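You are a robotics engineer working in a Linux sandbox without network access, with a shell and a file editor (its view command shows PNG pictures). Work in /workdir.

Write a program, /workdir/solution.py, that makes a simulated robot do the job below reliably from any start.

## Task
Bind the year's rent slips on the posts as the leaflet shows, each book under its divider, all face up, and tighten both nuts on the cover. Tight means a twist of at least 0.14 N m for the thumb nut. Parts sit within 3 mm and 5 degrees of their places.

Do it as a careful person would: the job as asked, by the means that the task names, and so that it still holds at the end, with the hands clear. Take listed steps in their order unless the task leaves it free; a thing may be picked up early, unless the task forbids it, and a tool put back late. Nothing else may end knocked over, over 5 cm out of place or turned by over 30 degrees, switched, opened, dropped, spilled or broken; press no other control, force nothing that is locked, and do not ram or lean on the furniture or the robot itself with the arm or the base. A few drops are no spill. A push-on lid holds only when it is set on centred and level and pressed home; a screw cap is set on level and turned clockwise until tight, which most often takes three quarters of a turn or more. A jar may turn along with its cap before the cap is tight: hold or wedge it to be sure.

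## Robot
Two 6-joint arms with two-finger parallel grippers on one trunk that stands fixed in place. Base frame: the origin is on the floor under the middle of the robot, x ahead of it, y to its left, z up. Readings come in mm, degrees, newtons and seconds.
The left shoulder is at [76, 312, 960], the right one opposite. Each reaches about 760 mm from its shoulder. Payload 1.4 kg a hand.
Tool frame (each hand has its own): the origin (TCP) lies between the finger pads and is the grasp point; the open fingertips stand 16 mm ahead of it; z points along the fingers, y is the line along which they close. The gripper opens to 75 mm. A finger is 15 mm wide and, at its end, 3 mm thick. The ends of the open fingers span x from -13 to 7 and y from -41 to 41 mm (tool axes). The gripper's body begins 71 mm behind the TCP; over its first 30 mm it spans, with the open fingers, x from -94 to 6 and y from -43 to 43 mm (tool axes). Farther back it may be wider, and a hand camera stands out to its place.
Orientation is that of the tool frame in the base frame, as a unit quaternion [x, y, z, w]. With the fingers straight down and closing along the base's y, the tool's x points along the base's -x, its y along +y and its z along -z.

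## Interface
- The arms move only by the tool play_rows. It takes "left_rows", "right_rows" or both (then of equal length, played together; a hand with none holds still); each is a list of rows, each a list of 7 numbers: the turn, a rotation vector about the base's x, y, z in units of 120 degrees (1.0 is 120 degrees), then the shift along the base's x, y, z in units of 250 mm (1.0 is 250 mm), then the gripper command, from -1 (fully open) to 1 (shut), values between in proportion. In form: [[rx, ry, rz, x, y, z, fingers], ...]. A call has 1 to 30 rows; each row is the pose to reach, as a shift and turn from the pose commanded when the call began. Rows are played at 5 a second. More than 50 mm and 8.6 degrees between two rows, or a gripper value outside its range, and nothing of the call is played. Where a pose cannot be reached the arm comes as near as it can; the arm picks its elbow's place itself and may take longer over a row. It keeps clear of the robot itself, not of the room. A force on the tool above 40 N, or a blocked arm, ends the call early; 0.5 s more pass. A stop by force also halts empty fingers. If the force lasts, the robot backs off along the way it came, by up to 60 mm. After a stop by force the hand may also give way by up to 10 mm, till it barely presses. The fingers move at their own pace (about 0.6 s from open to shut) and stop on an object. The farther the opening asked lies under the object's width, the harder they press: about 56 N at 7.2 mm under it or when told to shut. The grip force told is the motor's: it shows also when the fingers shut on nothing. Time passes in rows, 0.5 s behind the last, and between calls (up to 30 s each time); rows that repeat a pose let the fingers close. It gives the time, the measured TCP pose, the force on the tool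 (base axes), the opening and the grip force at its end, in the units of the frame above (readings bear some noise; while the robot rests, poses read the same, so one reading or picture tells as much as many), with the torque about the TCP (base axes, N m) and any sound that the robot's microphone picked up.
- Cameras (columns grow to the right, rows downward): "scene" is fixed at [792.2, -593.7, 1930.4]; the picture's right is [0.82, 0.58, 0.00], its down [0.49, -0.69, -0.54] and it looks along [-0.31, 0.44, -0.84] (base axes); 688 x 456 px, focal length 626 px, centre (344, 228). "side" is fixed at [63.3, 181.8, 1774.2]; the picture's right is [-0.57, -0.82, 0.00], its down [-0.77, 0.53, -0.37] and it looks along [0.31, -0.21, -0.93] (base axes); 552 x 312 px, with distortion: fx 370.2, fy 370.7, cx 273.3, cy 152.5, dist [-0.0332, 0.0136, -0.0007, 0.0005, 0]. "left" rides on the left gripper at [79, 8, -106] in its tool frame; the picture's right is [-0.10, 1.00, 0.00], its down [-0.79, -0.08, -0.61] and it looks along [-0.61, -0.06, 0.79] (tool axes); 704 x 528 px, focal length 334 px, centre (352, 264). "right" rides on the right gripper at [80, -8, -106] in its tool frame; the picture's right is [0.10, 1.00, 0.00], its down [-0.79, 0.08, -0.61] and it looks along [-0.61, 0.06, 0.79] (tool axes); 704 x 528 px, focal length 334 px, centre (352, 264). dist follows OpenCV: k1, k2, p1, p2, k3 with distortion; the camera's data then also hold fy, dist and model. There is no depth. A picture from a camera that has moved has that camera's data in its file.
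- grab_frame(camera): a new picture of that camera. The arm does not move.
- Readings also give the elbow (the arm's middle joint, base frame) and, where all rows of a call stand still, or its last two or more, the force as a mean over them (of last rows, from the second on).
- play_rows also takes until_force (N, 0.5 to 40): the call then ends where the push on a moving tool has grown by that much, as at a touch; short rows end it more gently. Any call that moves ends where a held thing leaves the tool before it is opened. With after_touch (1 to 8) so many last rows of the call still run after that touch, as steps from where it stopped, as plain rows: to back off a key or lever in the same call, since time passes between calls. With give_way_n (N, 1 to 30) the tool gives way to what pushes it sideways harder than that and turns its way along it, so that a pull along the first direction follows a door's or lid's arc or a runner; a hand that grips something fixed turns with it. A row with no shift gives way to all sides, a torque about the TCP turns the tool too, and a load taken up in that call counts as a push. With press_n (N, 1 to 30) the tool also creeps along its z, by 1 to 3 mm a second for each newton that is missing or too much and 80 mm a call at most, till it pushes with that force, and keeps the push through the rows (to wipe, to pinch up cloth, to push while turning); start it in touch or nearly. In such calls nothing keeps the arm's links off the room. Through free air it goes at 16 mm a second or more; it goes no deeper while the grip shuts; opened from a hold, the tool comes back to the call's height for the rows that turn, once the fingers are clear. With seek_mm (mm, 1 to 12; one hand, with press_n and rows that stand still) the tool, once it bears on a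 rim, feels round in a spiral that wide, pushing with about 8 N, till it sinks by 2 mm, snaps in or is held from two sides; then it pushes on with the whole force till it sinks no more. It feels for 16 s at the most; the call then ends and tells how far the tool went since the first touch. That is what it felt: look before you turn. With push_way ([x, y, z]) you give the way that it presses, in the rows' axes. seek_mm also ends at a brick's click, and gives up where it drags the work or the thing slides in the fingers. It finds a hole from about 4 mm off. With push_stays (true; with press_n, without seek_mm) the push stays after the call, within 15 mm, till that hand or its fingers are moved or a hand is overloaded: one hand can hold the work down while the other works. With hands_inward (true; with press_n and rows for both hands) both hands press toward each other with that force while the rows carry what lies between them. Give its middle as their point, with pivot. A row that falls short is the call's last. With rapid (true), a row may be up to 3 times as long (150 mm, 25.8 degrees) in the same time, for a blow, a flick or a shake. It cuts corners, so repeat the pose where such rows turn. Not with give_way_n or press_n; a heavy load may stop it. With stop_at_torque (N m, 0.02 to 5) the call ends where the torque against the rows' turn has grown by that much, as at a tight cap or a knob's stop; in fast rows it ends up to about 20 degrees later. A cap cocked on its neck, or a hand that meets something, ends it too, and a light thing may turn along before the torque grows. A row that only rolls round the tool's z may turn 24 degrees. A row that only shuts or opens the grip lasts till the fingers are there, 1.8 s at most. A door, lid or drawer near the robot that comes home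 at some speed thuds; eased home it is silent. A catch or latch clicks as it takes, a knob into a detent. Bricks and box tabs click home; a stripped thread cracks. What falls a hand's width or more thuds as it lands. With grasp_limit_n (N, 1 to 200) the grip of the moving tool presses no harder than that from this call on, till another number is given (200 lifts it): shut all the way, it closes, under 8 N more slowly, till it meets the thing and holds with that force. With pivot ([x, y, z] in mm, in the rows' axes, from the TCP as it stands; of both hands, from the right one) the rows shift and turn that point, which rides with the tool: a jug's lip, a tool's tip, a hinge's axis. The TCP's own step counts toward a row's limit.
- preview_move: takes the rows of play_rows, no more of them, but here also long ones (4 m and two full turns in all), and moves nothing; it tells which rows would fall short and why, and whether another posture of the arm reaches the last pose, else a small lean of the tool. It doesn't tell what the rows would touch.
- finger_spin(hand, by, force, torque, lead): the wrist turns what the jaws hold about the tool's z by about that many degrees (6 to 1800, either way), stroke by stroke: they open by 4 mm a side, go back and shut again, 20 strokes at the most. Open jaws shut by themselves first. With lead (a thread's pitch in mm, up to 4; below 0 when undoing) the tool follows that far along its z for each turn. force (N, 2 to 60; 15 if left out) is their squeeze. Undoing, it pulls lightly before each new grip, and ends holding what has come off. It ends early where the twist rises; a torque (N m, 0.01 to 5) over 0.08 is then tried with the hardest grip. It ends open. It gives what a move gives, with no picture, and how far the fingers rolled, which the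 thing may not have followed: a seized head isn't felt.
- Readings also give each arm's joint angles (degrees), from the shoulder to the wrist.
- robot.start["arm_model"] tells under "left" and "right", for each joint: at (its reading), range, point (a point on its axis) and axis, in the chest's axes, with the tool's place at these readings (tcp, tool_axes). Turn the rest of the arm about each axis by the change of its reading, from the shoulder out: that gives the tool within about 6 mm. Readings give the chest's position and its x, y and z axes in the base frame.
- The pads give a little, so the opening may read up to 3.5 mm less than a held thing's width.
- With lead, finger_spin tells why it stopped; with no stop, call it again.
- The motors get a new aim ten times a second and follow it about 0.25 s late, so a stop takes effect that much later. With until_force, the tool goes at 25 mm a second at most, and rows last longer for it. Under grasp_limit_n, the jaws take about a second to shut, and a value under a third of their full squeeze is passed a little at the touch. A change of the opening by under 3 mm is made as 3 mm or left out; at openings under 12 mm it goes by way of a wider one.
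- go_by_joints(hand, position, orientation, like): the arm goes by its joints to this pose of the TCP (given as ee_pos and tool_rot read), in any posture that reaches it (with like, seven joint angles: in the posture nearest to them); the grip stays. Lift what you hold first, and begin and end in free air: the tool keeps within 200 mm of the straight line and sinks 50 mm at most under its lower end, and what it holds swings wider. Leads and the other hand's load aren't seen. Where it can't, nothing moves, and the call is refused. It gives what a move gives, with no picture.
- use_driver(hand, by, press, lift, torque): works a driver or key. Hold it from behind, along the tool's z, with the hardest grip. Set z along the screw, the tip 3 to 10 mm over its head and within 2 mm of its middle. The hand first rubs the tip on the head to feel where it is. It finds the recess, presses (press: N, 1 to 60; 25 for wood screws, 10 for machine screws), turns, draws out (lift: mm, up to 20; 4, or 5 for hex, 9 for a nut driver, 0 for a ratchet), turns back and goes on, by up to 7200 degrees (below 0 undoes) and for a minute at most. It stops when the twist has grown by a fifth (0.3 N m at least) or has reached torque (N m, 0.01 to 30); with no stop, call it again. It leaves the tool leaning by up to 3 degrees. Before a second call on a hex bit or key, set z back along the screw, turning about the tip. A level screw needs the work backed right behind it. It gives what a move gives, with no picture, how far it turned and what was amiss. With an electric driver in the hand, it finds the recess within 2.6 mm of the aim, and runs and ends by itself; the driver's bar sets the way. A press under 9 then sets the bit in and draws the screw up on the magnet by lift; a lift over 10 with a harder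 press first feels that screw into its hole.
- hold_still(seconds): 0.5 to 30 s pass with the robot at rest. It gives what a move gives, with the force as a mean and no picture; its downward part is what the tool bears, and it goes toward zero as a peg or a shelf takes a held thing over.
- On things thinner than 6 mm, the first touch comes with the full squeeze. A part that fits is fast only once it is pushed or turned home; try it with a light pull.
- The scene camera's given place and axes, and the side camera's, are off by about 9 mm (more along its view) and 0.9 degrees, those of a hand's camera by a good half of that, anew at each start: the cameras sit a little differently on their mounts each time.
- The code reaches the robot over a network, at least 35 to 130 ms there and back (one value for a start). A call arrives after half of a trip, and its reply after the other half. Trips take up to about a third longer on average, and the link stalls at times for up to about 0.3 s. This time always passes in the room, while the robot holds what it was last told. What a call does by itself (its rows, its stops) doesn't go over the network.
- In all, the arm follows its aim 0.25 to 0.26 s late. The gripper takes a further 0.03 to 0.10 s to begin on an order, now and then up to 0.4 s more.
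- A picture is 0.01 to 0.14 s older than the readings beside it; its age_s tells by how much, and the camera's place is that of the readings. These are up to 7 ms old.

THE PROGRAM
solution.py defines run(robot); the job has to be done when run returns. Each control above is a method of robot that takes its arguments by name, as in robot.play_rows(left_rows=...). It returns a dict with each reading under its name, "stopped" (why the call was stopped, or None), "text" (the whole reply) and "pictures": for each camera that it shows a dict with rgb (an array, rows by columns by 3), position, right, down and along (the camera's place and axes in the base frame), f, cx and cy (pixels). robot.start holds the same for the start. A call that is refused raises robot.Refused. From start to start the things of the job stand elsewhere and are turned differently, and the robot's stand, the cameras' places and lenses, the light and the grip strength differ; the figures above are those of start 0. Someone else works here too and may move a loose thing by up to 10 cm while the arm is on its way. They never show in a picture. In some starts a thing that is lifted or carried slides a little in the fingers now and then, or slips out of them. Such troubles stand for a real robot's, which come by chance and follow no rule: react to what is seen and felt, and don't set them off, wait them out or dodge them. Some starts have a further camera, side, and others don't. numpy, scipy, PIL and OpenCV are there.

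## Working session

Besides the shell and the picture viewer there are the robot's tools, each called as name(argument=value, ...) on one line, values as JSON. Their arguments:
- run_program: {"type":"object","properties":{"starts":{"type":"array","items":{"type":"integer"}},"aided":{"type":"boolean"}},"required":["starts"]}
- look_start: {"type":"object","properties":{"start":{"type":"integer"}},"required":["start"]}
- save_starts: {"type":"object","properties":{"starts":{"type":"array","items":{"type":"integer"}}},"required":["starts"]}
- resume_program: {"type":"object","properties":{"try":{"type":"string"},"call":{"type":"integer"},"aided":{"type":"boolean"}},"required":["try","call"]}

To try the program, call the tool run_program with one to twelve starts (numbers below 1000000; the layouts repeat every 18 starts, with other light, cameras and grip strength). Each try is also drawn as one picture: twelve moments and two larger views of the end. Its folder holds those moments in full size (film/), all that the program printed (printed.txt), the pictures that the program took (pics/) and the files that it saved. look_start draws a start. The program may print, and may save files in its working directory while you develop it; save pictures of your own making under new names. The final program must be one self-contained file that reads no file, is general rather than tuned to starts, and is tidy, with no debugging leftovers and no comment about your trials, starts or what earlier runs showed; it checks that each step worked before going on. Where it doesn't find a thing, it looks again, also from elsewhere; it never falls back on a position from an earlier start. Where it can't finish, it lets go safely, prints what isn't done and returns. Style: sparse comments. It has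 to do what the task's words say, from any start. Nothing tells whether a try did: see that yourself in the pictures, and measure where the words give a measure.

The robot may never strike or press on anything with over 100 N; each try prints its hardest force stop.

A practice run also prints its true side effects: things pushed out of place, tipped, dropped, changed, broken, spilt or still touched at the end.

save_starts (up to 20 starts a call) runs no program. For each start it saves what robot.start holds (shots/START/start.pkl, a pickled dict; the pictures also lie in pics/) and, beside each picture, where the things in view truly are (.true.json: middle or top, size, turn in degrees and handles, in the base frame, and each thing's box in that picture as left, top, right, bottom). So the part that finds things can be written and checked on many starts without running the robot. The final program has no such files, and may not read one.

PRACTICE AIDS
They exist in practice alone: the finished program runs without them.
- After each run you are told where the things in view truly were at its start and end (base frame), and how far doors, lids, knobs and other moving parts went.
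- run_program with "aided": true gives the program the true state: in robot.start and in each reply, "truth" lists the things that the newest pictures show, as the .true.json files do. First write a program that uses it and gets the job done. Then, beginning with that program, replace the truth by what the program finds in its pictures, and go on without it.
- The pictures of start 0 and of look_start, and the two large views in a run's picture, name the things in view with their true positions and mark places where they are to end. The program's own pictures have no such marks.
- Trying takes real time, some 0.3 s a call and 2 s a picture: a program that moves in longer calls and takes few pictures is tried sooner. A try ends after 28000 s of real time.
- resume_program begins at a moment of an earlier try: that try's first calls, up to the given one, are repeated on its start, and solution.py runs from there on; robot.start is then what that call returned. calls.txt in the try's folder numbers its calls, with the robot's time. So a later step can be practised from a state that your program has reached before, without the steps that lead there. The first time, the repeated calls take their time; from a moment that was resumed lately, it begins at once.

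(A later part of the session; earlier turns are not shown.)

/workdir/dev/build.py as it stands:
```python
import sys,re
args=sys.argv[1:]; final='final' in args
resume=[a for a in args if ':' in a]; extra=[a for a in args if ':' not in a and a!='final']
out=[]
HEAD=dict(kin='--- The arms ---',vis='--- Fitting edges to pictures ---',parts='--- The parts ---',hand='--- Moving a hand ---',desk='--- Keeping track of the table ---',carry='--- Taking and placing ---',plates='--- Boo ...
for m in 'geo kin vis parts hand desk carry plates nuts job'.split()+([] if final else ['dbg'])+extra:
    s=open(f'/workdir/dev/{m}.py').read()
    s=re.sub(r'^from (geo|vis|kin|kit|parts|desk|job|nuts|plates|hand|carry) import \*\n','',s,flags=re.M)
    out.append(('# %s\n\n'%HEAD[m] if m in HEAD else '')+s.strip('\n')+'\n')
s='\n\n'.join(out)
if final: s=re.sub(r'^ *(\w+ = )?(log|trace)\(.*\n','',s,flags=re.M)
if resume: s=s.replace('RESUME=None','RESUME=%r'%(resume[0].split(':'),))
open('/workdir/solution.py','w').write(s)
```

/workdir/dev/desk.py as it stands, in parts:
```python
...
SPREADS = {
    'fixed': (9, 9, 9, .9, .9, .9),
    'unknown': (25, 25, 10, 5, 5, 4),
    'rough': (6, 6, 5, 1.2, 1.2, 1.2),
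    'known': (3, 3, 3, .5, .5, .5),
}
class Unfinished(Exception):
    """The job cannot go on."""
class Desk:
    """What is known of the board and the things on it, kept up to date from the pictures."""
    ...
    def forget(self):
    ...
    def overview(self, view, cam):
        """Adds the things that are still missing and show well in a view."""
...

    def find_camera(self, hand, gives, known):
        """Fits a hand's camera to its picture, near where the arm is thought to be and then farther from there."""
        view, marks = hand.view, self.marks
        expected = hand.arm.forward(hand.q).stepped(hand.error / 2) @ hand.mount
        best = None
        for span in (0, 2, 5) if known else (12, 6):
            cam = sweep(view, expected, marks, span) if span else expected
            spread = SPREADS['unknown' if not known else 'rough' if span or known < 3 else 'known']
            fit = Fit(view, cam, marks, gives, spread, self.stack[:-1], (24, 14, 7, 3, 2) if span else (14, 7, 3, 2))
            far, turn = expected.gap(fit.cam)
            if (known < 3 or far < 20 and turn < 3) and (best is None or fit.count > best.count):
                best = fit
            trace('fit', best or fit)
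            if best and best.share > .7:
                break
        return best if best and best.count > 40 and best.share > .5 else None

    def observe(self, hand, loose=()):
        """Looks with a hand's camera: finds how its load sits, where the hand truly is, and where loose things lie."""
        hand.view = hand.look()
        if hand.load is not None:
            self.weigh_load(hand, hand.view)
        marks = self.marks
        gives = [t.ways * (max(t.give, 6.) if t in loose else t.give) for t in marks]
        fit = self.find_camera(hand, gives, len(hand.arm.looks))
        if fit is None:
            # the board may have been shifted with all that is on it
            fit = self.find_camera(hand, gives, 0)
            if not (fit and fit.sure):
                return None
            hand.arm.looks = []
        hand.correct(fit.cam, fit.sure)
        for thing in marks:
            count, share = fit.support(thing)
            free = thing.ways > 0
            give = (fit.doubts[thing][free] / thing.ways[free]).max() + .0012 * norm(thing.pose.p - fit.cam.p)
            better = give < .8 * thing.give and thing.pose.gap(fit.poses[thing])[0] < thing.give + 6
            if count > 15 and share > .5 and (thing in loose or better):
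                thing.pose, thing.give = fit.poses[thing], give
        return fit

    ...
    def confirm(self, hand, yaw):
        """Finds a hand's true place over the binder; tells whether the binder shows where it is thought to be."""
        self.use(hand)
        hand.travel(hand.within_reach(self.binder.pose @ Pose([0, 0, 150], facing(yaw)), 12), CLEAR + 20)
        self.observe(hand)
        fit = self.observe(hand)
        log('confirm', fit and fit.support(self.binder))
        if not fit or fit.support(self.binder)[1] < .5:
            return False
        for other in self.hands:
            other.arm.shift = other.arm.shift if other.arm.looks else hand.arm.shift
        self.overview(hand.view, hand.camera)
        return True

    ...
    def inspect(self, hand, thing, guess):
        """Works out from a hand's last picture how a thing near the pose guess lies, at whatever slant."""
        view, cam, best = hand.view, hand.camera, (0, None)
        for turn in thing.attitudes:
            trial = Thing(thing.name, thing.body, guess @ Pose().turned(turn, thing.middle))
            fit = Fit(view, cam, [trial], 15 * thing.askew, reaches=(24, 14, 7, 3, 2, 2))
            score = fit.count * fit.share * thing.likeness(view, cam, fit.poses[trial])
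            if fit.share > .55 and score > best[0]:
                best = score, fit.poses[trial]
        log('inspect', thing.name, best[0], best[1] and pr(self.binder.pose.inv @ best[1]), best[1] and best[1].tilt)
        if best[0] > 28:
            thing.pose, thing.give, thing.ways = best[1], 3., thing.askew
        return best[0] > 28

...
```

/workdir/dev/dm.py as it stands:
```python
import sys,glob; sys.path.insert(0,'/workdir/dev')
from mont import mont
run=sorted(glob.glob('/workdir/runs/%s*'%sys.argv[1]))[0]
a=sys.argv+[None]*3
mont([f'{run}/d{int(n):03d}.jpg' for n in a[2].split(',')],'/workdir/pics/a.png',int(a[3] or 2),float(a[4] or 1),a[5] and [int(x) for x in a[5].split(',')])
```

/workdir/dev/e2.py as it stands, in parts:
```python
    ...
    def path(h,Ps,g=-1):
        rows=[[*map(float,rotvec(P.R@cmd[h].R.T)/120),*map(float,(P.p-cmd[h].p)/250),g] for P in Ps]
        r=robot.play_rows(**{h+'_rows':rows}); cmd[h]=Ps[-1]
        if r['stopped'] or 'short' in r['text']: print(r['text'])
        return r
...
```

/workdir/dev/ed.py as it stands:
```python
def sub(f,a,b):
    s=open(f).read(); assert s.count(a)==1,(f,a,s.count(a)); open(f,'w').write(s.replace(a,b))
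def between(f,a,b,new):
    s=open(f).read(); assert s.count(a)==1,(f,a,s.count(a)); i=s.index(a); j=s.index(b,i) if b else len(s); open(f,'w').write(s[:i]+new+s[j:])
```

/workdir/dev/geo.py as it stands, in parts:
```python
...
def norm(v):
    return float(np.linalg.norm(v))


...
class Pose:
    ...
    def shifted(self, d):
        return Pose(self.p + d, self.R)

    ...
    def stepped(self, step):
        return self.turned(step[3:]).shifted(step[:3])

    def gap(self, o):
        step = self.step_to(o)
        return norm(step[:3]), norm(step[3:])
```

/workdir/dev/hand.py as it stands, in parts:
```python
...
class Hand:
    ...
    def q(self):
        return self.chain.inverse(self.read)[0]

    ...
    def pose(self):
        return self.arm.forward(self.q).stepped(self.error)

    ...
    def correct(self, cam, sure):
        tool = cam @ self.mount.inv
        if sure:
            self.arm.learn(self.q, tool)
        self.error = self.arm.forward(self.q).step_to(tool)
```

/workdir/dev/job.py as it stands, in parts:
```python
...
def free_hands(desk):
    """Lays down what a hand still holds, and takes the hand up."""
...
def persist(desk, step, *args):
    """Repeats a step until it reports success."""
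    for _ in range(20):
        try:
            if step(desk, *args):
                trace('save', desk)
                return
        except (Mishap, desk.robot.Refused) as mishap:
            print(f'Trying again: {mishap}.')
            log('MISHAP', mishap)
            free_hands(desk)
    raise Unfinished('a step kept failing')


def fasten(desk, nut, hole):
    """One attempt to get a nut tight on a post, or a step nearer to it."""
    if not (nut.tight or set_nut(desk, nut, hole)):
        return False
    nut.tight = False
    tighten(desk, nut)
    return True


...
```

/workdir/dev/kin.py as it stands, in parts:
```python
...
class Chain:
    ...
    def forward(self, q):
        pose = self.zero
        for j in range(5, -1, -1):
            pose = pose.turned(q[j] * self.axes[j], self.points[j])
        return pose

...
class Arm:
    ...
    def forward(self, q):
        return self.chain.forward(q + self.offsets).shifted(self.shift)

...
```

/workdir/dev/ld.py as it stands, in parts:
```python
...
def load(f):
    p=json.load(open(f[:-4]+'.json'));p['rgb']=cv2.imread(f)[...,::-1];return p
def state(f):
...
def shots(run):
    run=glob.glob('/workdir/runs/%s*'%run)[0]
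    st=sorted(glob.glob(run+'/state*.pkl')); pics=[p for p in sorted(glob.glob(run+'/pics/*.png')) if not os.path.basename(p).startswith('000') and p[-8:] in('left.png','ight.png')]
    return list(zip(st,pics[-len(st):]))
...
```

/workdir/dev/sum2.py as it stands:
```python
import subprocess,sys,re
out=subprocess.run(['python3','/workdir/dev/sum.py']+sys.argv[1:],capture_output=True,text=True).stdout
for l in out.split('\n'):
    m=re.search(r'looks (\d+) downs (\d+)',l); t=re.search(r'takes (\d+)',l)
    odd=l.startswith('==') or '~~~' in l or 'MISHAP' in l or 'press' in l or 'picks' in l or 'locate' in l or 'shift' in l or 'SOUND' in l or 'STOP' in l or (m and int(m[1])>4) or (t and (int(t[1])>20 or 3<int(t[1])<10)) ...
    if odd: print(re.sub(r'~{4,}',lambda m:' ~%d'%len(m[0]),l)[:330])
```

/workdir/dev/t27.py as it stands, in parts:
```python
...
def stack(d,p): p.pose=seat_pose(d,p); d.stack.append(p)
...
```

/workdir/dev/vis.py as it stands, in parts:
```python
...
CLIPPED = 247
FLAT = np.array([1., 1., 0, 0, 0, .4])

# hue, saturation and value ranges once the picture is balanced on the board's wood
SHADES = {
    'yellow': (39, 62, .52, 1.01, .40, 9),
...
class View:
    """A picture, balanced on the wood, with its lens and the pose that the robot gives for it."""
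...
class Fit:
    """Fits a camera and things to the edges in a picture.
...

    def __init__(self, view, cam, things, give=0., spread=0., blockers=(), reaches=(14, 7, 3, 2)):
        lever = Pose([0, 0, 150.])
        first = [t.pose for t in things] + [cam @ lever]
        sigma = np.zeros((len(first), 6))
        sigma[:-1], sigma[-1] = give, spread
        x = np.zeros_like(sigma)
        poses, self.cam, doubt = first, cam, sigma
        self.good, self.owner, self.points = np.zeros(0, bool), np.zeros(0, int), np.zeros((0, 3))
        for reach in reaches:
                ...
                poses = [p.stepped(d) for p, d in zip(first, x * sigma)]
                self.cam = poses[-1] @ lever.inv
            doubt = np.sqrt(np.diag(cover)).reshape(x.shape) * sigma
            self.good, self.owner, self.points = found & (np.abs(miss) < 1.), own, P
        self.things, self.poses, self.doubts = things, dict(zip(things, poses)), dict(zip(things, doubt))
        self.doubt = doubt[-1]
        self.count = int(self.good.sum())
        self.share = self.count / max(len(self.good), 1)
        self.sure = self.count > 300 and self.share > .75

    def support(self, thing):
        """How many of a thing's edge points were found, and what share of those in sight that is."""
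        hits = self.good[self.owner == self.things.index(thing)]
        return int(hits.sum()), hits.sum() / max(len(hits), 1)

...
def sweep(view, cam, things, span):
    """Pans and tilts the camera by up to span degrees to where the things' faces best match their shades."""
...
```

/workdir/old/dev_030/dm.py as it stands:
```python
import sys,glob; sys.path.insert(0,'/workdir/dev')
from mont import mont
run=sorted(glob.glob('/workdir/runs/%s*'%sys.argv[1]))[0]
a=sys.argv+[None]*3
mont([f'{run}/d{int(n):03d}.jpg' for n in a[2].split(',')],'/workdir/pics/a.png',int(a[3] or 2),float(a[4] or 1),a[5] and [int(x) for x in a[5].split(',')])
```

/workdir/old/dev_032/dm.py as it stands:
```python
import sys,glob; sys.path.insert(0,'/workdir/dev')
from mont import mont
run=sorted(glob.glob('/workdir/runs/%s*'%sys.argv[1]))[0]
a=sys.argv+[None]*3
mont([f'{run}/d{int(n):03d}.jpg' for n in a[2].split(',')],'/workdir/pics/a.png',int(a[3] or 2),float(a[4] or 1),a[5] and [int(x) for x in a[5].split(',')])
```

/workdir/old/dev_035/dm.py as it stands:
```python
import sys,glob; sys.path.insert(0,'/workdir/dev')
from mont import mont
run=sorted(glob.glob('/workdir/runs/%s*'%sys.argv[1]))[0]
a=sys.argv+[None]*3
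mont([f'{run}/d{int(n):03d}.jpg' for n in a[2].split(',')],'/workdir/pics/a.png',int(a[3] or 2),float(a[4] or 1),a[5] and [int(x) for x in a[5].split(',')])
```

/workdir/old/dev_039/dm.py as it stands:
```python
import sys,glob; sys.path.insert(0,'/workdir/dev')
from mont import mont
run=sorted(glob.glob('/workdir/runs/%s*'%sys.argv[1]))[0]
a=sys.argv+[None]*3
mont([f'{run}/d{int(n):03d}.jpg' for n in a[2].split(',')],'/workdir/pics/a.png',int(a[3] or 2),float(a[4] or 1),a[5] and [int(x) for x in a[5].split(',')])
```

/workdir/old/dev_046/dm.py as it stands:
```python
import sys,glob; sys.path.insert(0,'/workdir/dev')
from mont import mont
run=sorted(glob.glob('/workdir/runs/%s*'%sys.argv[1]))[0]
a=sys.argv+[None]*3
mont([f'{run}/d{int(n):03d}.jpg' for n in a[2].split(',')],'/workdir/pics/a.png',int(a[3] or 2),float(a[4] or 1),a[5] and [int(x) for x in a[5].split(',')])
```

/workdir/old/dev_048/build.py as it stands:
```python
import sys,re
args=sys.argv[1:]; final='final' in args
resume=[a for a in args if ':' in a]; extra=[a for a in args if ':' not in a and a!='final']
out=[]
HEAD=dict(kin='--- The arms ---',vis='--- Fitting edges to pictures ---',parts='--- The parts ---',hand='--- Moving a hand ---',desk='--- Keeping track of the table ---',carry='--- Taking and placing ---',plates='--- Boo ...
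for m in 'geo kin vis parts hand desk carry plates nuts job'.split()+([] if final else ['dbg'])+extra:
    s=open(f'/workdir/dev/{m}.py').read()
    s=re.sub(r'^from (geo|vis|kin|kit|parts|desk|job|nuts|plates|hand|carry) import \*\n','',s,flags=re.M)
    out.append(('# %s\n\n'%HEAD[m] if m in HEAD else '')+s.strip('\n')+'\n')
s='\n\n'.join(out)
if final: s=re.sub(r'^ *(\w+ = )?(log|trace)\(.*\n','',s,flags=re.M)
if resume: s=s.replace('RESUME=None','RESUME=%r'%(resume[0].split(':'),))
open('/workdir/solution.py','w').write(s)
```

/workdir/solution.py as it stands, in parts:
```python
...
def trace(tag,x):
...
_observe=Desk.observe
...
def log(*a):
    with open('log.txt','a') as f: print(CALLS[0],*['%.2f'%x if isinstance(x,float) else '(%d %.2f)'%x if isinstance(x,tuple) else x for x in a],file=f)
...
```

run_program(starts=[116,111,119,113,110,112])

```text
start 116: the program ran to its end; ended at 4978 s after 3347 calls; force stops 0; side effects: none; picture: runs/048_start116/film.png
truly, at the start (base frame, mm): yellow slip book middle [587.0, 175.0, 757.0], turned -88.0 degrees; yellow divider middle [371.0, -300.0, 754.0], turned -91.0 degrees; green slip book middle [371.0, 19.0, 757.0], turned -92.0 degrees; green divider middle [587.0, -300.0, 754.0], turned -88.0 degrees; blue slip book middle [371.0, -139.0, 757.0], turned -89.0 degrees; blue divider middle [479.0, 170.0, 754.0], turned -92.0 degrees; red slip book middle [479.0, -295.0, 757.0], turned -91.0 degrees; red divider middle [371.0, 170.0, 754.0], turned -89.0 degrees; binder cover middle [591.0, 10.0, 755.0], turned -90.0 degrees; thumb nut middle [309.0, 20.0, 739.0], turned -29.0 degrees; thumb nut middle [435.0, -193.0, 751.0], turned -53.0 degrees; post binder middle [487.0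, -60.0, 777.0], turned -90.0 degrees; binder work board middle [479.0, -60.0, 741.0], turned -90.0 degrees
truly, at the end (base frame, mm): yellow slip book middle [482.0, 52.0, 749.0], turned -180.0 degrees; yellow divider middle [372.0, -299.0, 754.0], turned -91.0 degrees; green slip book middle [372.0, 20.0, 757.0], turned -92.0 degrees; green divider middle [588.0, -299.0, 754.0], turned -88.0 degrees; blue slip book middle [372.0, -138.0, 757.0], turned -89.0 degrees; blue divider middle [480.0, 171.0, 754.0], turned -92.0 degrees; red slip book middle [480.0, -294.0, 757.0], turned -91.0 degrees; red divider middle [372.0, 171.0, 754.0], turned -89.0 degrees; binder cover middle [592.0, 11.0, 755.0], turned -90.0 degrees; thumb nut middle [308.0, 20.0, 736.0], turned -23.0 degrees; thumb nut middle [436.0, -192.0, 751.0], turned -53.0 degrees
Trying again: the yellow book did not go on.
Trying again: the yellow book did not go on.
Trying again: the yellow book did not go on.
Trying again: the yellow book did not go on.
Trying again: the yellow book did not go on.
Trying again: the yellow book did not go on.
Trying again: the yellow book did not go on.
Trying again: the yellow book did not go on.
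Trying again: the yellow book did not go on.
Trying again: the yellow book did not go on.
Trying again: the yellow book did not go on.
Trying again: the yellow book did not go on.
Trying again: the yellow book did not go on.
Trying again: the yellow book did not go on.
Trying again: the yellow book did not go on.
Trying again: the yellow book did not go on.
Trying again: the yellow book did not go on.
Trying again: the yellow book did not go on.
Trying again: the yellow book did not go on.
Stopped: a step kept failing. Not done: stacking the yellow book, stacking the yellow divider, stacking the green book, stacking the green divider, stacking the blue book, stacking the blue divider, stacking the red book, stacking the red divider, stacking the cover, tightening the right nut, tightening the left nut.

start 111: the program ran to its end; ended at 893 s after 554 calls; force stops 0; side effects: none; picture: runs/048_start111/film.png
truly, at the start (base frame, mm): yellow slip book middle [587.0, 125.0, 757.0], turned -88.0 degrees; yellow divider middle [371.0, -350.0, 754.0], turned -91.0 degrees; green slip book middle [371.0, -31.0, 757.0], turned -92.0 degrees; green divider middle [587.0, -350.0, 754.0], turned -88.0 degrees; blue slip book middle [371.0, -189.0, 757.0], turned -89.0 degrees; blue divider middle [479.0, 120.0, 754.0], turned -92.0 degrees; red slip book middle [479.0, -345.0, 757.0], turned -91.0 degrees; red divider middle [371.0, 120.0, 754.0], turned -89.0 degrees; binder cover middle [591.0, -40.0, 755.0], turned -90.0 degrees; thumb nut middle [597.0, -194.0, 751.0], turned -115.0 degrees; thumb nut middle [555.0, -229.0, 751.0], turned -77.0 degrees; post binder middle [487.0, -110.0, 777.0], turned -90.0 degrees; binder work board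 middle [479.0, -110.0, 741.0], turned -90.0 degrees
truly, at the end (base frame, mm): yellow slip book middle [488.0, -109.0, 755.0], turned -90.0 degrees; yellow divider middle [487.0, -114.0, 760.0], turned -90.0 degrees; green slip book middle [487.0, -109.0, 766.0], turned -90.0 degrees; green divider middle [487.0, -115.0, 771.0], turned -90.0 degrees; blue slip book middle [487.0, -110.0, 777.0], turned -90.0 degrees; blue divider middle [487.0, -115.0, 782.0], turned -91.0 degrees; red slip book middle [487.0, -110.0, 788.0], turned -90.0 degrees; red divider middle [487.0, -115.0, 793.0], turned -91.0 degrees; binder cover middle [487.0, -110.0, 797.0], turned -91.0 degrees; thumb nut middle [503.0, -70.0, 806.0], turned -136.0 degrees; thumb nut middle [503.0, -150.0, 806.0], turned -109.0 degrees

start 119: the program ran to its end; ended at 780 s after 456 calls; force stops 0; side effects: none; picture: runs/048_start119/film.png
truly, at the start (base frame, mm): yellow slip book middle [537.0, 125.0, 757.0], turned -88.0 degrees; yellow divider middle [321.0, -350.0, 754.0], turned -91.0 degrees; green slip book middle [321.0, -31.0, 757.0], turned -92.0 degrees; green divider middle [537.0, -350.0, 754.0], turned -88.0 degrees; blue slip book middle [321.0, -189.0, 757.0], turned -89.0 degrees; blue divider middle [429.0, 120.0, 754.0], turned -92.0 degrees; red slip book middle [429.0, -345.0, 757.0], turned -91.0 degrees; red divider middle [321.0, 120.0, 754.0], turned -89.0 degrees; binder cover middle [541.0, -40.0, 755.0], turned -90.0 degrees; thumb nut middle [552.0, -211.0, 751.0], turned 161.0 degrees; thumb nut middle [458.0, -227.0, 751.0], turned 135.0 degrees; post binder middle [437.0, -110.0, 777.0], turned -90.0 degrees; binder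 work board middle [429.0, -110.0, 741.0], turned -90.0 degrees
truly, at the end (base frame, mm): yellow slip book middle [437.0, -110.0, 755.0], turned -91.0 degrees; yellow divider middle [437.0, -115.0, 760.0], turned -90.0 degrees; green slip book middle [436.0, -110.0, 766.0], turned -90.0 degrees; green divider middle [436.0, -115.0, 771.0], turned -91.0 degrees; blue slip book middle [437.0, -110.0, 777.0], turned -91.0 degrees; blue divider middle [436.0, -115.0, 782.0], turned -90.0 degrees; red slip book middle [437.0, -110.0, 788.0], turned -91.0 degrees; red divider middle [437.0, -115.0, 793.0], turned -91.0 degrees; binder cover middle [437.0, -110.0, 797.0], turned -91.0 degrees; thumb nut middle [453.0, -70.0, 806.0], turned 155.0 degrees; thumb nut middle [453.0, -150.0, 806.0], turned 107.0 degrees; post binder middle [437.0, -110.0, 777.0], turned -90.0 degrees; binder work board middle [429.0, -110.0, 741.0], turned -90.0 degrees

start 113: the program ran to its end; ended at 1044 s after 605 calls; force stops 0; side effects: none; picture: runs/048_start113/film.png
truly, at the start (base frame, mm): yellow slip book middle [537.0, 175.0, 757.0], turned -88.0 degrees; yellow divider middle [321.0, -300.0, 754.0], turned -91.0 degrees; green slip book middle [321.0, 19.0, 757.0], turned -92.0 degrees; green divider middle [537.0, -300.0, 754.0], turned -88.0 degrees; blue slip book middle [321.0, -139.0, 757.0], turned -89.0 degrees; blue divider middle [429.0, 170.0, 754.0], turned -92.0 degrees; red slip book middle [429.0, -295.0, 757.0], turned -91.0 degrees; red divider middle [321.0, 170.0, 754.0], turned -89.0 degrees; binder cover middle [541.0, 10.0, 755.0], turned -90.0 degrees; thumb nut middle [242.0, -62.0, 736.0], turned -90.0 degrees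; thumb nut middle [455.0, -156.0, 751.0], turned -86.0 degrees; post binder middle [437.0, -60.0, 777.0], turned -90.0 degrees; binder work board middle [429.0, -60.0, 741.0], turned -90.0 degrees
truly, at the end (base frame, mm): yellow slip book middle [437.0, -60.0, 755.0], turned -90.0 degrees; yellow divider middle [437.0, -65.0, 760.0], turned -90.0 degrees; green slip book middle [437.0, -60.0, 766.0], turned -90.0 degrees; green divider middle [436.0, -66.0, 771.0], turned -90.0 degrees; blue slip book middle [437.0, -60.0, 777.0], turned -90.0 degrees; blue divider middle [436.0, -65.0, 782.0], turned -90.0 degrees; red slip book middle [436.0, -60.0, 788.0], turned -91.0 degrees; red divider middle [437.0, -65.0, 793.0], turned -91.0 degrees; binder cover middle [437.0, -60.0, 797.0], turned -91.0 degrees; thumb nut middle [453.0, -20.0, 806.0], turned 4.0 degrees; thumb nut middle [453.0, -100.0, 806.0], turned -50.0 degrees
Trying again: the yellow divider does not show where it was.
Trying again: the nut slipped out of the fingers.

start 110: the program ran to its end; ended at 766 s after 462 calls; force stops 0; side effects: none; picture: runs/048_start110/film.png
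truly, at the start (base frame, mm): yellow slip book middle [537.0, 275.0, 757.0], turned -88.0 degrees; yellow divider middle [321.0, -200.0, 754.0], turned -91.0 degrees; green slip book middle [321.0, 119.0, 757.0], turned -92.0 degrees; green divider middle [537.0, -200.0, 754.0], turned -88.0 degrees; blue slip book middle [321.0, -39.0, 757.0], turned -89.0 degrees; blue divider middle [429.0, 270.0, 754.0], turned -92.0 degrees; red slip book middle [429.0, -195.0, 757.0], turned -91.0 degrees; red divider middle [321.0, 270.0, 754.0], turned -89.0 degrees; binder cover middle [541.0, 110.0, 755.0], turned -90.0 degrees; thumb nut middle [432.0, -101.0, 751.0], turned 49.0 degrees; thumb nut middle [496.0, -76.0, 751.0], turned 69.0 degrees; post binder middle [437.0, 40.0, 777.0], turned -90.0 degrees; binder work board middle [429.0, 40.0, 741.0], turned -90.0 degrees; rent binder leaflet middle [735.0, -60.0, 863.0], turned -90.0 degrees
truly, at the end (base frame, mm): yellow slip book middle [437.0, 40.0, 755.0], turned -91.0 degrees; yellow divider middle [437.0, 35.0, 760.0], turned -91.0 degrees; green slip book middle [437.0, 40.0, 766.0], turned -91.0 degrees; green divider middle [437.0, 35.0, 771.0], turned -91.0 degrees; blue slip book middle [437.0, 40.0, 777.0], turned -91.0 degrees; blue divider middle [437.0, 35.0, 782.0], turned -90.0 degrees; red slip book middle [437.0, 40.0, 788.0], turned -90.0 degrees; red divider middle [437.0, 35.0, 793.0], turned -90.0 degrees; binder cover middle [437.0, 40.0, 797.0], turned -90.0 degrees; thumb nut middle [453.0, 80.0, 806.0], turned 8.0 degrees; thumb nut middle [453.0, 0.0, 806.0], turned 33.0 degrees

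start 112: the program ran to its end; ended at 1022 s after 635 calls; force stops 0; side effects: none; picture: runs/048_start112/film.png
truly, at the start (base frame, mm): yellow slip book middle [587.0, 225.0, 757.0], turned -88.0 degrees; yellow divider middle [371.0, -250.0, 754.0], turned -91.0 degrees; green slip book middle [371.0, 69.0, 757.0], turned -92.0 degrees; green divider middle [587.0, -250.0, 754.0], turned -88.0 degrees; blue slip book middle [371.0, -89.0, 757.0], turned -89.0 degrees; blue divider middle [479.0, 220.0, 754.0], turned -92.0 degrees; red slip book middle [479.0, -245.0, 757.0], turned -91.0 degrees; red divider middle [371.0, 220.0, 754.0], turned -89.0 degrees; binder cover middle [591.0, 60.0, 755.0], turned -90.0 degrees; thumb nut middle [429.0, -57.0, 751.0], turned 164.0 degrees; thumb nut middle [505.0, -111.0, 751.0], turned -2.0 degrees; post binder middle [487.0, -10.0, 777.0], turned -90.0 degrees; binder work board middle [479.0, -10.0, 741.0], turned -90.0 degrees
truly, at the end (base frame, mm): yellow slip book middle [487.0, -11.0, 755.0], turned -90.0 degrees; yellow divider middle [487.0, -15.0, 760.0], turned -90.0 degrees; green slip book middle [487.0, -10.0, 766.0], turned -91.0 degrees; green divider middle [487.0, -15.0, 771.0], turned -90.0 degrees; blue slip book middle [487.0, -10.0, 777.0], turned -90.0 degrees; blue divider middle [487.0, -15.0, 782.0], turned -90.0 degrees; red slip book middle [487.0, -11.0, 788.0], turned -90.0 degrees; red divider middle [487.0, -15.0, 793.0], turned -90.0 degrees; binder cover middle [487.0, -10.0, 797.0], turned -90.0 degrees; thumb nut middle [503.0, 30.0, 806.0], turned 105.0 degrees; thumb nut middle [503.0, -50.0, 806.0], turned 39.0 degrees
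Trying again: the red book slipped out of the fingers.
Trying again: the nut slipped out of the fingers.
Trying again: the nut slipped out of the fingers.
```

```bash
cd /workdir; awk '$1<=75' runs/048_start116/log.txt | cut -c1-200 | grep -v " rub "
```

```text
3 binder 0.90 [492. -74. 751.]
3 yellow book 1.02 [ 594.  163.  761.]
3 yellow divider 1.08 [ 372. -317.  756.]
3 green book 1.04 [ 372.    7.  761.]
3 green divider 0.88 [ 591. -314.  756.]
3 blue book 1.07 [ 372. -155.  761.]
3 blue divider 0.99 [ 483.  166.  756.]
3 red book 1.01 [ 483. -314.  761.]
3 red divider 1.01 [ 375.  166.  756.]
3 cover 1.03 [597.  -5. 758.]
3 overview binder (261 0.88)
3 overview yellow book (210 1.00)
3 overview yellow divider (117 0.98)
3 overview green book (149 0.71)
3 overview green divider (104 0.88)
3 overview blue book (116 0.55)
3 overview blue divider (113 0.96)
3 overview red book (153 0.73)
3 overview red divider (114 0.96)
3 overview cover (176 0.98)
3 nut 0.91 [ 312.   22.  757.]
3 nut 0.69 [ 435. -200.  757.]
5   see n=721 sh=0.67 err=[-1.8  1.9  1.1  1.3 -3.6 -5. ] 
6   see n=766 sh=0.73 err=[-2.1  2.2  1.   1.3 -3.7 -5. ] 
6 confirm (160 0.54)
9   see n=978 sh=0.81 err=[ 0.  -0.  -0.1  0.  -0.   0. ] 
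10   see n=968 sh=0.80 err=[ 0. -0. -0.  0. -0.  0.] 
10 confirm (128 0.60)
10 yellow book 87.94 left [-1.6 -1.6  5.3][-122.1  121.5   -1.1] [ 483.7   46.6  753. ]
12   see n=367 sh=0.99 err=[ 1.8  1.2  1.7 -0.2  0.8 -0.3] 
12 over yellow book (210 1.00) [ 1.5 -2.5  0. ]
14   see n=301 sh=0.98 err=[ 1.5  2.2  1.1 -0.   0.6 -0. ] 
14 over yellow book (210 1.00) [ 1.6 -3.6  0. ]
16   see n=262 sh=0.91 err=[ 0.8  1.6  1.3  0.2  0.3 -0.1] 
16 pick yellow book [ 0.8  1.4] 0.52 True (208 0.99)
19   see n=108 sh=0.73 err=[ 2.   4.6 -3.  -0.   1.6  0.1] held 0.99 [-2.3 -0.6  5.2][ 121.7 -121.3    1.7]
21   see n=451 sh=0.82 err=[-1.4 -3.8  0.8  0.1 -0.2  0.1] held 0.99 [-2.1 -0.6  5.2][ 121.7 -121.3    1.8]
23   see n=434 sh=0.82 err=[-2.2 -5.   1.   0.1 -0.2 -0.2] held 0.99 [-2.2 -0.6  5.2][ 121.6 -121.3    1.8]
26 yellow book 34.05 right [ -0.  -19.6  10.7][-116.4  116.4   20.5] None
29   see n=712 sh=0.82 err=[-0.2  0.1 -0.3 -0.  -0.  -0.1] 
29 over yellow book (210 1.00) [-0.  -3.7  5.1]
31   see n=649 sh=0.85 err=[-0.   0.   0.   0.  -0.  -0.1] 
31 over yellow book (208 0.99) [-2.7 -4.   4.4]
33   see n=591 sh=0.89 err=[-0.   0.  -0.2  0.  -0.  -0.1] 
33 pick yellow book [ 2.8 -3.8] 0.09 False (198 0.97)
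36   see n=399 sh=0.76 err=[-0.   0.  -0.1  0.  -0.  -0.1] held 0.97 [-16.   -0.1  17.1][ 116.3 -116.6  -19.7]
38   see n=529 sh=0.75 err=[ 4.3  3.7  0.3  0.4 -1.6  0.5] held 1.00 [-16.   -0.1  17.2][ 116.3 -116.6  -19.6]
40   see n=506 sh=0.71 err=[ 5.6  1.5  0.6  0.5 -1.7  0.2] held 1.00 [-16.   -0.1  17.2][ 116.3 -116.6  -19.6]
40 z 5 [-0.1 -2.9  3.   0.2 -2.9  2.7] [-0.2  0.1 -0.2]
42   see n=512 sh=0.72 err=[ 5.5  1.4  0.6  0.6 -1.7  0.2] held 1.00 [-16.   -0.1  17.2][ 116.3 -116.6  -19.6]
42 z 5 [ 0.3 -0.   5.   0.1 -0.   4.8] [-0.1  0.1  0.1]
44   see n=494 sh=0.71 err=[ 5.6  0.9  0.8  0.6 -1.7  0.2] held 0.98 [-16.1  -0.   17.1][ 116.4 -116.8  -19.4]
44 z -7 [ 1.5  0.3 -0.1  1.4  0.3  0.2] [ 0.3 -0.3  0.1]
52   see n=522 sh=0.71 err=[ 5.5  1.4  0.6  0.5 -1.7  0.3] held 1.00 [-16.   -0.1  17.2][ 116.2 -116.5  -20.1]
52 z 5 [-1.   0.2  4.6 -1.2  0.2  4.2] [-0.3 -0.1  0.2]
54   see n=502 sh=0.72 err=[ 5.4  0.8  0.8  0.6 -1.7  0.2] held 1.00 [-16.   -0.   17.1][ 116.3 -116.7  -19.8]
54 z -7 [ 0.6  0.6 -0.1  0.4  0.6  0.2] [ 0.2 -0.7  0.2]
62   see n=511 sh=0.70 err=[ 5.2  1.5  0.7  0.5 -1.7  0.2] held 1.00 [-16.   -0.1  17. ][ 116.2 -116.7  -20. ]
62 z 5 [-0.4 -1.2  4.3 -0.2 -1.2  4.1] [-0.1 -0.3 -0.1]
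64   see n=492 sh=0.69 err=[ 4.6  2.5  1.1  0.5 -1.8  0.3] held 1.00 [-16.  -0.  17.][ 116.3 -116.8  -19.8]
64 z -6 [ 0.7 -0.7  0.1  0.9 -0.7  0.3] [ 0.2 -0.6 -0.1]
72   see n=511 sh=0.70 err=[ 5.2  1.3  0.7  0.5 -1.7  0.2] held 0.98 [-16.1  -0.   17.1][ 116.2 -116.7  -20.3]
72 z 5 [ 0.2  0.7  4.4  0.4  0.7  4.1] [-0.2 -0.2 -0.2]
74   see n=499 sh=0.72 err=[ 5.2  1.4  0.7  0.5 -1.7  0.2] held 1.00 [-16.  -0.  17.][ 116.3 -116.9  -20.1]
74 z -6 [ 1.2  1.3  0.   1.3  1.3  0.3] [ 0.2 -0.6 -0.1]
```

```bash
cd /workdir; python3 dev/dm.py 048_start116 6,10,42,44 2 1
```

```text
(no output)
```

View /workdir/pics/a.png

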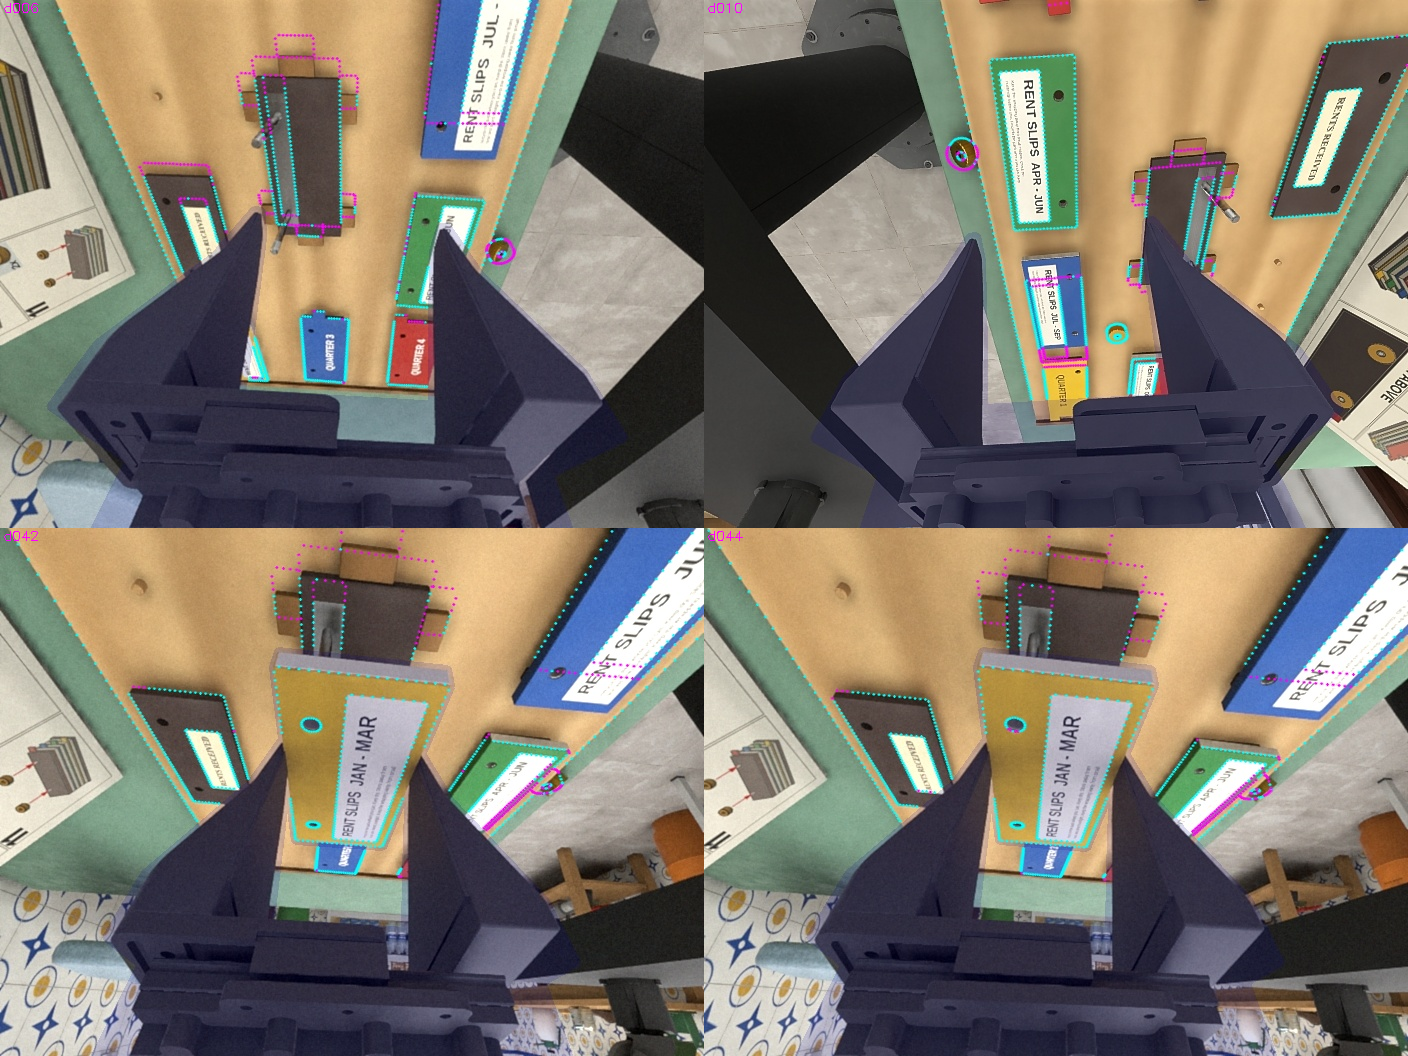

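```bash
cd /workdir/dev; grep -h confirm ../runs/04*/log.txt | awk '{print $4}' | tr -d ')' | sort | tr '\n' ' '; echo; cat > t54.py <<'E'
from ld import *
import time,copy
S.log=lambda *a:None
def cases():
    seen=set()
    for run in sorted(glob.glob('/workdir/runs/0[234]*'))[::-1]:
        k=run.split('start')[-1]; name=os.path.basename(run)
        if k in seen or not os.path.exists(run+'/pics/000_scene.png'): continue
        sh=shots(name)
        if not sh or int(sh[0][0][-7:-4])>9: continue
        seen.add(k); done=set()
        for s,p in sh[:4]:
            side='left' if p.endswith('left.png') else 'right'
            if side in done: continue
            done.add(side)
            try: old=state(s)
            except Exception as e: continue
            d=Desk.__new__(Desk); d.hands=old.hands; d.working=None; d.forget()
            v=View(load(run+'/pics/000_scene.png')); d.overview(v,v.given)
            if d.binder.pose is None: continue
            h=[x for x in d.hands if x.name==side][0]; h.error=np.zeros(6); h.view=None
            yield name,side,d,p
if not os.path.exists('first.pkl'): pickle.dump(list(cases()),open('first.pkl','wb'))
C=pickle.load(open('first.pkl','rb')); rng=np.random.default_rng(0); res=[]; t0=time.time()
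for name,side,d0,p in C:
    pic=load(p); row=[]
    for k in range(int(sys.argv[1])):
        d=copy.deepcopy(d0); h=[x for x in d.hands if x.name==side][0]
        class R:
            def grab_frame(self,camera): return {'pictures':{camera:pic}}
        h.robot=R()
        if k: h.arm.shift=rng.normal(0,[12,12,4]); h.arm.offsets=rng.normal(0,[.5,.5,.5,1.5,1.5,1.5])
        before={t:t.pose for t in d.plates if t.pose is not None}
        S._observe(d,h); f=S._observe(d,h)
        row.append((f.support(d.binder)[1],f.share,max(norm(t.pose.p-q.p) for t,q in before.items())) if f else (0,0,0))
    row=np.array(row); res.append(row)
    if row[:,0].min()<.78 or row[:,2].max()>9: print(name,side,row[:,0],row[:,1],row[:,2].round())
res=np.array(res); print(res.shape,'bad',(res[...,0]<.75).sum(0),'moved',(res[...,2]>9).sum(0),'share',np.percentile(res[...,1],[0,5,50]),(time.time()-t0)/res[...,0].size)
E
python3 t54.py 4
```

```text
0.54 0.60 0.81 0.87 0.87 0.88 0.88 0.88 0.89 0.89 0.89 0.89 0.90 0.90 0.90 0.91 0.91 0.91 0.91 0.91 0.91 0.91 0.91 0.92 0.92 0.92 0.92 0.92 0.92 0.92 0.93 0.93 0.93 0.93 0.93 0.93 0.93 0.93 0.94 0.94 0.94 0.94 0.94 0.95 0.95 0.96 
048_start116 right [ 0.55  0.92  0.54  0.92] [ 0.68  0.88  0.76  0.87] [ 14.   2.  14.   2.]
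047_start64 right [ 0.93  0.92  0.93  0.  ] [ 0.95  0.88  0.95  0.  ] [ 4.  8.  3.  0.]
042_start32 right [ 0.92  0.92  0.92  0.6 ] [ 0.95  0.96  0.95  0.84] [  3.   3.   3.  14.]
042_start32 left [ 0.95  0.95  0.96  0.95] [ 0.88  0.88  0.88  0.84] [  1.   1.   1.  12.]
042_start24 right [ 0.89  0.89  0.89  0.52] [ 0.87  0.87  0.86  0.73] [  3.   3.   2.  13.]
(62, 4, 3) bad [ 1  0  1  3] moved [ 1  0  1  3] share [ 0.    0.87  0.93] 0.3849581797276774
```

```bash
cd /workdir/dev; cat > x.py <<'E'
from ed import *
between('desk.py','    def find_camera(','    def observe(','''    def track_camera(self, hand, gives):
        """Fits a hand's camera to its picture, near where the arm is thought to be and then farther from there."""
        view, marks, known = hand.view, self.marks, len(hand.arm.looks) > 2
        expected = hand.arm.forward(hand.q).stepped(hand.error / 2) @ hand.mount
        best = None
        for span in (0, 2, 5):
            cam = sweep(view, expected, marks, span) if span else expected
            spread = SPREADS['known' if known and not span else 'rough']
            fit = Fit(view, cam, marks, gives, spread, self.stack[:-1], FAR if span else NEAR)
            far, turn = expected.gap(fit.cam)
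            if (not known or far < 20 and turn < 3) and (best is None or fit.count > best.count):
                best = fit
            trace('fit', best or fit)
            if best and best.share > .7:
                break
        return best if best and best.count > 40 and best.share > .5 else None

    def find_camera(self, hand, gives):
        """Fits a hand's camera to its picture from many guesses, as if the arm's place were unknown."""
        view, marks, fits = hand.view, self.marks, []
        cam = hand.arm.forward(hand.q) @ hand.mount
        for span, step in ((12, 30), (6, 12)):
            for way in ((0, 0, 0), (0, 1, 0), (0, -1, 0), (1, 0, 0), (-1, 0, 0)):
                guess = sweep(view, cam.shifted(step * np.array(way)), marks, span)
                fits.append(Fit(view, guess, marks, np.minimum(gives, 2), SPREADS['unknown'], self.stack[:-1], FAR))
            cam = max(fits, key=lambda fit: fit.count).cam
        fit = Fit(view, cam, marks, gives, SPREADS['rough'], self.stack[:-1])
        trace('fit', fit)
        return fit if fit.sure else None

''')
sub('desk.py','''        fit = self.find_camera(hand, gives, len(hand.arm.looks))
        if fit is None:
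            # the board may have been shifted with all that is on it
            fit = self.find_camera(hand, gives, 0)
            if not (fit and fit.sure):
                return None
''','''        fit = self.track_camera(hand, gives) if hand.arm.looks else None
        if fit is None:
            fit = self.find_camera(hand, gives)
            if fit is None:
                return None
''')
sub('desk.py','''15 * thing.askew, reaches=(24, 14, 7, 3, 2, 2))''','''15 * thing.askew, reaches=(*FAR, 2))''')
sub('desk.py','''fit.support(self.binder)[1] < .5:''','''fit.support(self.binder)[1] < .7:''')
sub('vis.py','''blockers=(), reaches=(14, 7, 3, 2)):''','''blockers=(), reaches=NEAR):''')
sub('vis.py','''FLAT = np.array([1., 1., 0, 0, 0, .4])
''','''FLAT = np.array([1., 1., 0, 0, 0, .4])
# within how many pixels an edge is sought, round by round
NEAR, FAR = (14, 7, 3, 2), (24, 14, 7, 3, 2)
''')
E
python3 x.py; cd ..; python3 dev/build.py; cd dev; time python3 t54.py 4
```

```text
(62, 4, 3) bad [ 0  0  0  0] moved [ 0  0  0  0] share [ 0.81  0.88  0.93] 1.91214277667384
real	7m54.662s
user	13m46.127s
sys	0m30.499s
```

```bash
cd /workdir/dev; cat > x.py <<'E'
from ed import *
between('desk.py','''        if fit is None:
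            fit = self.find_camera''','''        for thing in marks:
            count''','''        anew = fit is None
        if anew:
            fit = self.find_camera(hand, gives)
            if fit.count < 300 or fit.share < (.75 if hand.arm.looks else .6):
                return None
            hand.arm.looks = []
        hand.correct(fit.cam, anew or fit.count > 300 and fit.share > .75)
''')
sub('desk.py','''        fit = Fit(view, cam, marks, gives, SPREADS['rough'], self.stack[:-1])
        trace('fit', fit)
        return fit if fit.sure else None
''','''        return Fit(view, cam, marks, gives, SPREADS['rough'], self.stack[:-1])
''')
sub('desk.py','''            fit = self.find_camera(hand, gives)
''','''            fit = self.find_camera(hand, gives)
            trace('fit', fit)
''')
sub('vis.py','''        self.sure = self.count > 300 and self.share > .75
''','')
sub('desk.py','''fit.support(self.binder)[1] < .7:''','''fit.support(self.binder)[1] < .65:''')
sub('desk.py','''(thing in loose or better):''','''(thing in loose or better and fit.share > .7):''')
between('job.py','''    for _ in range(20):''','def fasten','''    mishaps = []
    for _ in range(20):
        try:
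            if step(desk, *args):
                trace('save', desk)
                return
        except (Mishap, desk.robot.Refused) as mishap:
            mishaps.append(str(mishap))
            if mishaps.count(mishaps[-1]) > 6:
                raise
            print(f'Trying again: {mishap}.')
            log('MISHAP', mishap)
            free_hands(desk)
    raise Unfinished('a step kept failing')


''')
E
python3 x.py; cd ..; python3 dev/build.py; for r in 111 119 113 110 112; do python3 dev/sum2.py 048_start$r | cut -c1-330; done
```

```text
== 048_start111
10 yellow book 89.01 left [-2. 19.6 6.1][109.4 117.2 -13.4] [ 496.8 3.6 753. ] | picks 3
84 green book 16.20 right [-0. -3. 4.3][-122. 122. 10.7] None ~6 high [ 1.2  0.8] t=168 | looks 2 downs 6
119 green divider 35.33 right [-0. -0.2 6.8][ 127.3 -127.3 -0. ] None ~10 high [ 0.6  0.6] t=212 | looks 1 downs 5
155 blue book 11.85 right [-0. 1.6 3.8][124.7 124.7 -5.4] None ~4 high [ 0.5  0.7] t=251 | looks 2 downs 3
288 cover 11.75 right [-0. 1.6 5.8][124.7 124.7 -5.4] None high [ 3.7  3.8] {311 press 5.80 right [ 521.4 -114.1 820.6][124.4 125.1 -5.4]} ~8 high [-0.4 -0.4] t=454 | looks 3 downs 2
327 nut 13.74 right [ 2.2 3.7 6.6][149.4 84.2 -19.7] {352 wrench right -15 125.27 -90.73} t=654 takes 13 | looks 5 downs 1
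== 048_start119
322 nut 13.17 right [-2.4 -3.6 6.6][-79. 146.5 10.4]~~~ {346 wrench right -15 139.98 -76.02} t=736 takes 13 | looks 2 downs 2
== 048_start113
35 yellow divider 14.43 right [-0. -1.6 7.3][-124.7 124.7 5.4] None {38 MISHAP the yellow divider does not show where it was} {40 locate yellow divider 1.05 [ 309. -290. 756.]} {42 inspect yellow divider 130.90001 [-116.6 -235.6 4.6][ 0.1 0.3 -1.1] 0.36}
42 yellow divider 15.73 right [ 0. -5.2 7.4][-116.4 -116.4 -20.5] None high [ 1.2  2.4] t=105 | picks 2 | looks 2 downs 2
235 nut 13.76 right [ 1.3 4.6 6.7][132.6 100.5 -23.4] {245 STOP stopped in row 14 (right hand): the held thing left the tool} {245 MISHAP the nut slipped out of the fingers} {248 locate nut 0.57 [ 417. 220. 757.]} AIM {257 locate nut 0.92 [ 384. -167. 757.]} {259 inspect nut 58.07606 [ -41.8 -112.7 -6.3][-10.5 176.7 1.9] 176.80}
259 shift 146.82 right [ 383.6 -167.5 763. ][161.1 -43.2 43.2] [ 365.4 -213. 745. ] 100.00 AIM {281 locate nut 0.92 [ 363. -215. 757.]} {287 locate nut 0.86 [ 363. -215. 757.]} {293 locate nut 0.71 [ 543. 220. 757.]} {298 locate nut 0.31 [ 426. -341. 757.]} {300 locate nut 0.76 [ 360. -215. 757.]} {302 inspect nut 43.20 [ -61.1 
302 shift 23.18 right [ 364.1 -214.4 763. ][ 0.9 -150. 0.2] [ 370.8 101. 745. ] 10.00 {321 inspect nut 68.01428 [-66.1 155.5 4. ][-1. 1.1 1. ] 1.52}
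412 shift 170.47 right [233.8 -52. 749.5][ 110.4 -110.4 29.6] [ 365.4 -213. 745. ] 100.00 AIM {433 inspect nut 42.30 [ -60. -162.5 -0.5][ -3.9 65.5 -12. ] 65.44} | picks 2
433 shift 23.11 right [ 365.2 -219.2 763. ][ -5.6 -149.9 -1.5] [ 370.8 101. 745. ] 10.00 {456 inspect nut 66.057144 [-67.6 155.9 6.6][ 0.7 -0.6 0.1] 0.94} | picks 3
456 nut 17.19 left [ 0.3 -5.1 6.7][-116.5 110.8 25.8] AIM {486 wrench left -15 62.63 -147.37} t=974 takes 12 | looks 7 downs 1
 {557 wrench right -15 135.73 -80.27} AIM t=1012 takes 4
== 048_start110
91 green divider 29.33 right [-0. -5.6 8.2][-116.4 116.4 20.5] None~~~ high [ 0.6  0.6] t=176 | looks 2 downs 4
328 nut 20.51 left [ 4.7 -0.4 6.7][-176.2 8.1 31.1] AIM {353 wrench left -15 79.56 -136.44} t=722 takes 14 | picks 2 | looks 3 downs 1
== 048_start112
11 yellow book 34.09 left [ 0. 19.2 3.9][ 116.4 -116.4 20.5] None high [ 1.5  0.8] t=58 | picks 2 | looks 2 downs 2
111 blue book 20.25 right [ 0. -3.8 3.7][-119.3 -119.3 -15.7] None ~5 high [ 0.3  0.8] t=203 | looks 4 downs 4
174 red book 23.84 right [ 0. -3.8 3.7][-119.3 -119.3 -15.7] None {185 STOP stopped in row 4 (right hand): the held thing left the tool;} {185 MISHAP the red book slipped out of the fingers} {188 locate red book 0.97 [ 492. -242. 761.]} {190 inspect red book 210.0 [ -13. -237.2 9.8][ 0.4 -0.9 -1.7] 1.02}
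190 red book 20.74 right [ 0. -3.8 3.7][-119.3 -119.3 -15.7] None~~~ high [ 0.1  0.3] t=302 | looks 3 downs 4
287 nut 20.09 right [ 5.2 -0.1 6.7][-175.6 1.2 38.9] {297 STOP stopped in row 4 (right hand): the held thing left the tool;} {297 MISHAP the nut slipped out of the fingers} {300 locate nut 0.76 [ 531. -125. 757.]} {302 inspect nut 43.20 [ 31.7 -121.8 -1.1][ 83.6 32.9 20.5] 89.26}
302 shift 28.88 right [ 533.5 -127.9 762. ][ -81. -154.7 -4.2] [386.8 -86.7 745. ] 34.00 AIM {325 inspect nut 70.0 [-123.8 -77.4 6.7][-1.2 -2.7 -1.9] 2.94} | picks 3
456 nut 26.18 left [-3.9 3.4 6.7][ 54.6 146.3 -12.1] AIM {466 STOP stopped in row 6 (left hand): the held thing left the tool; } {466 MISHAP the nut slipped out of the fingers} {469 locate nut 0.93 [441. -50. 757.]} {471 inspect nut 70.0 [-61.6 -41.2 3.5][-2.8 4.2 -2.4] 5.05}
 {591 wrench right -15 124.96 -67.04} t=986 takes 4
```

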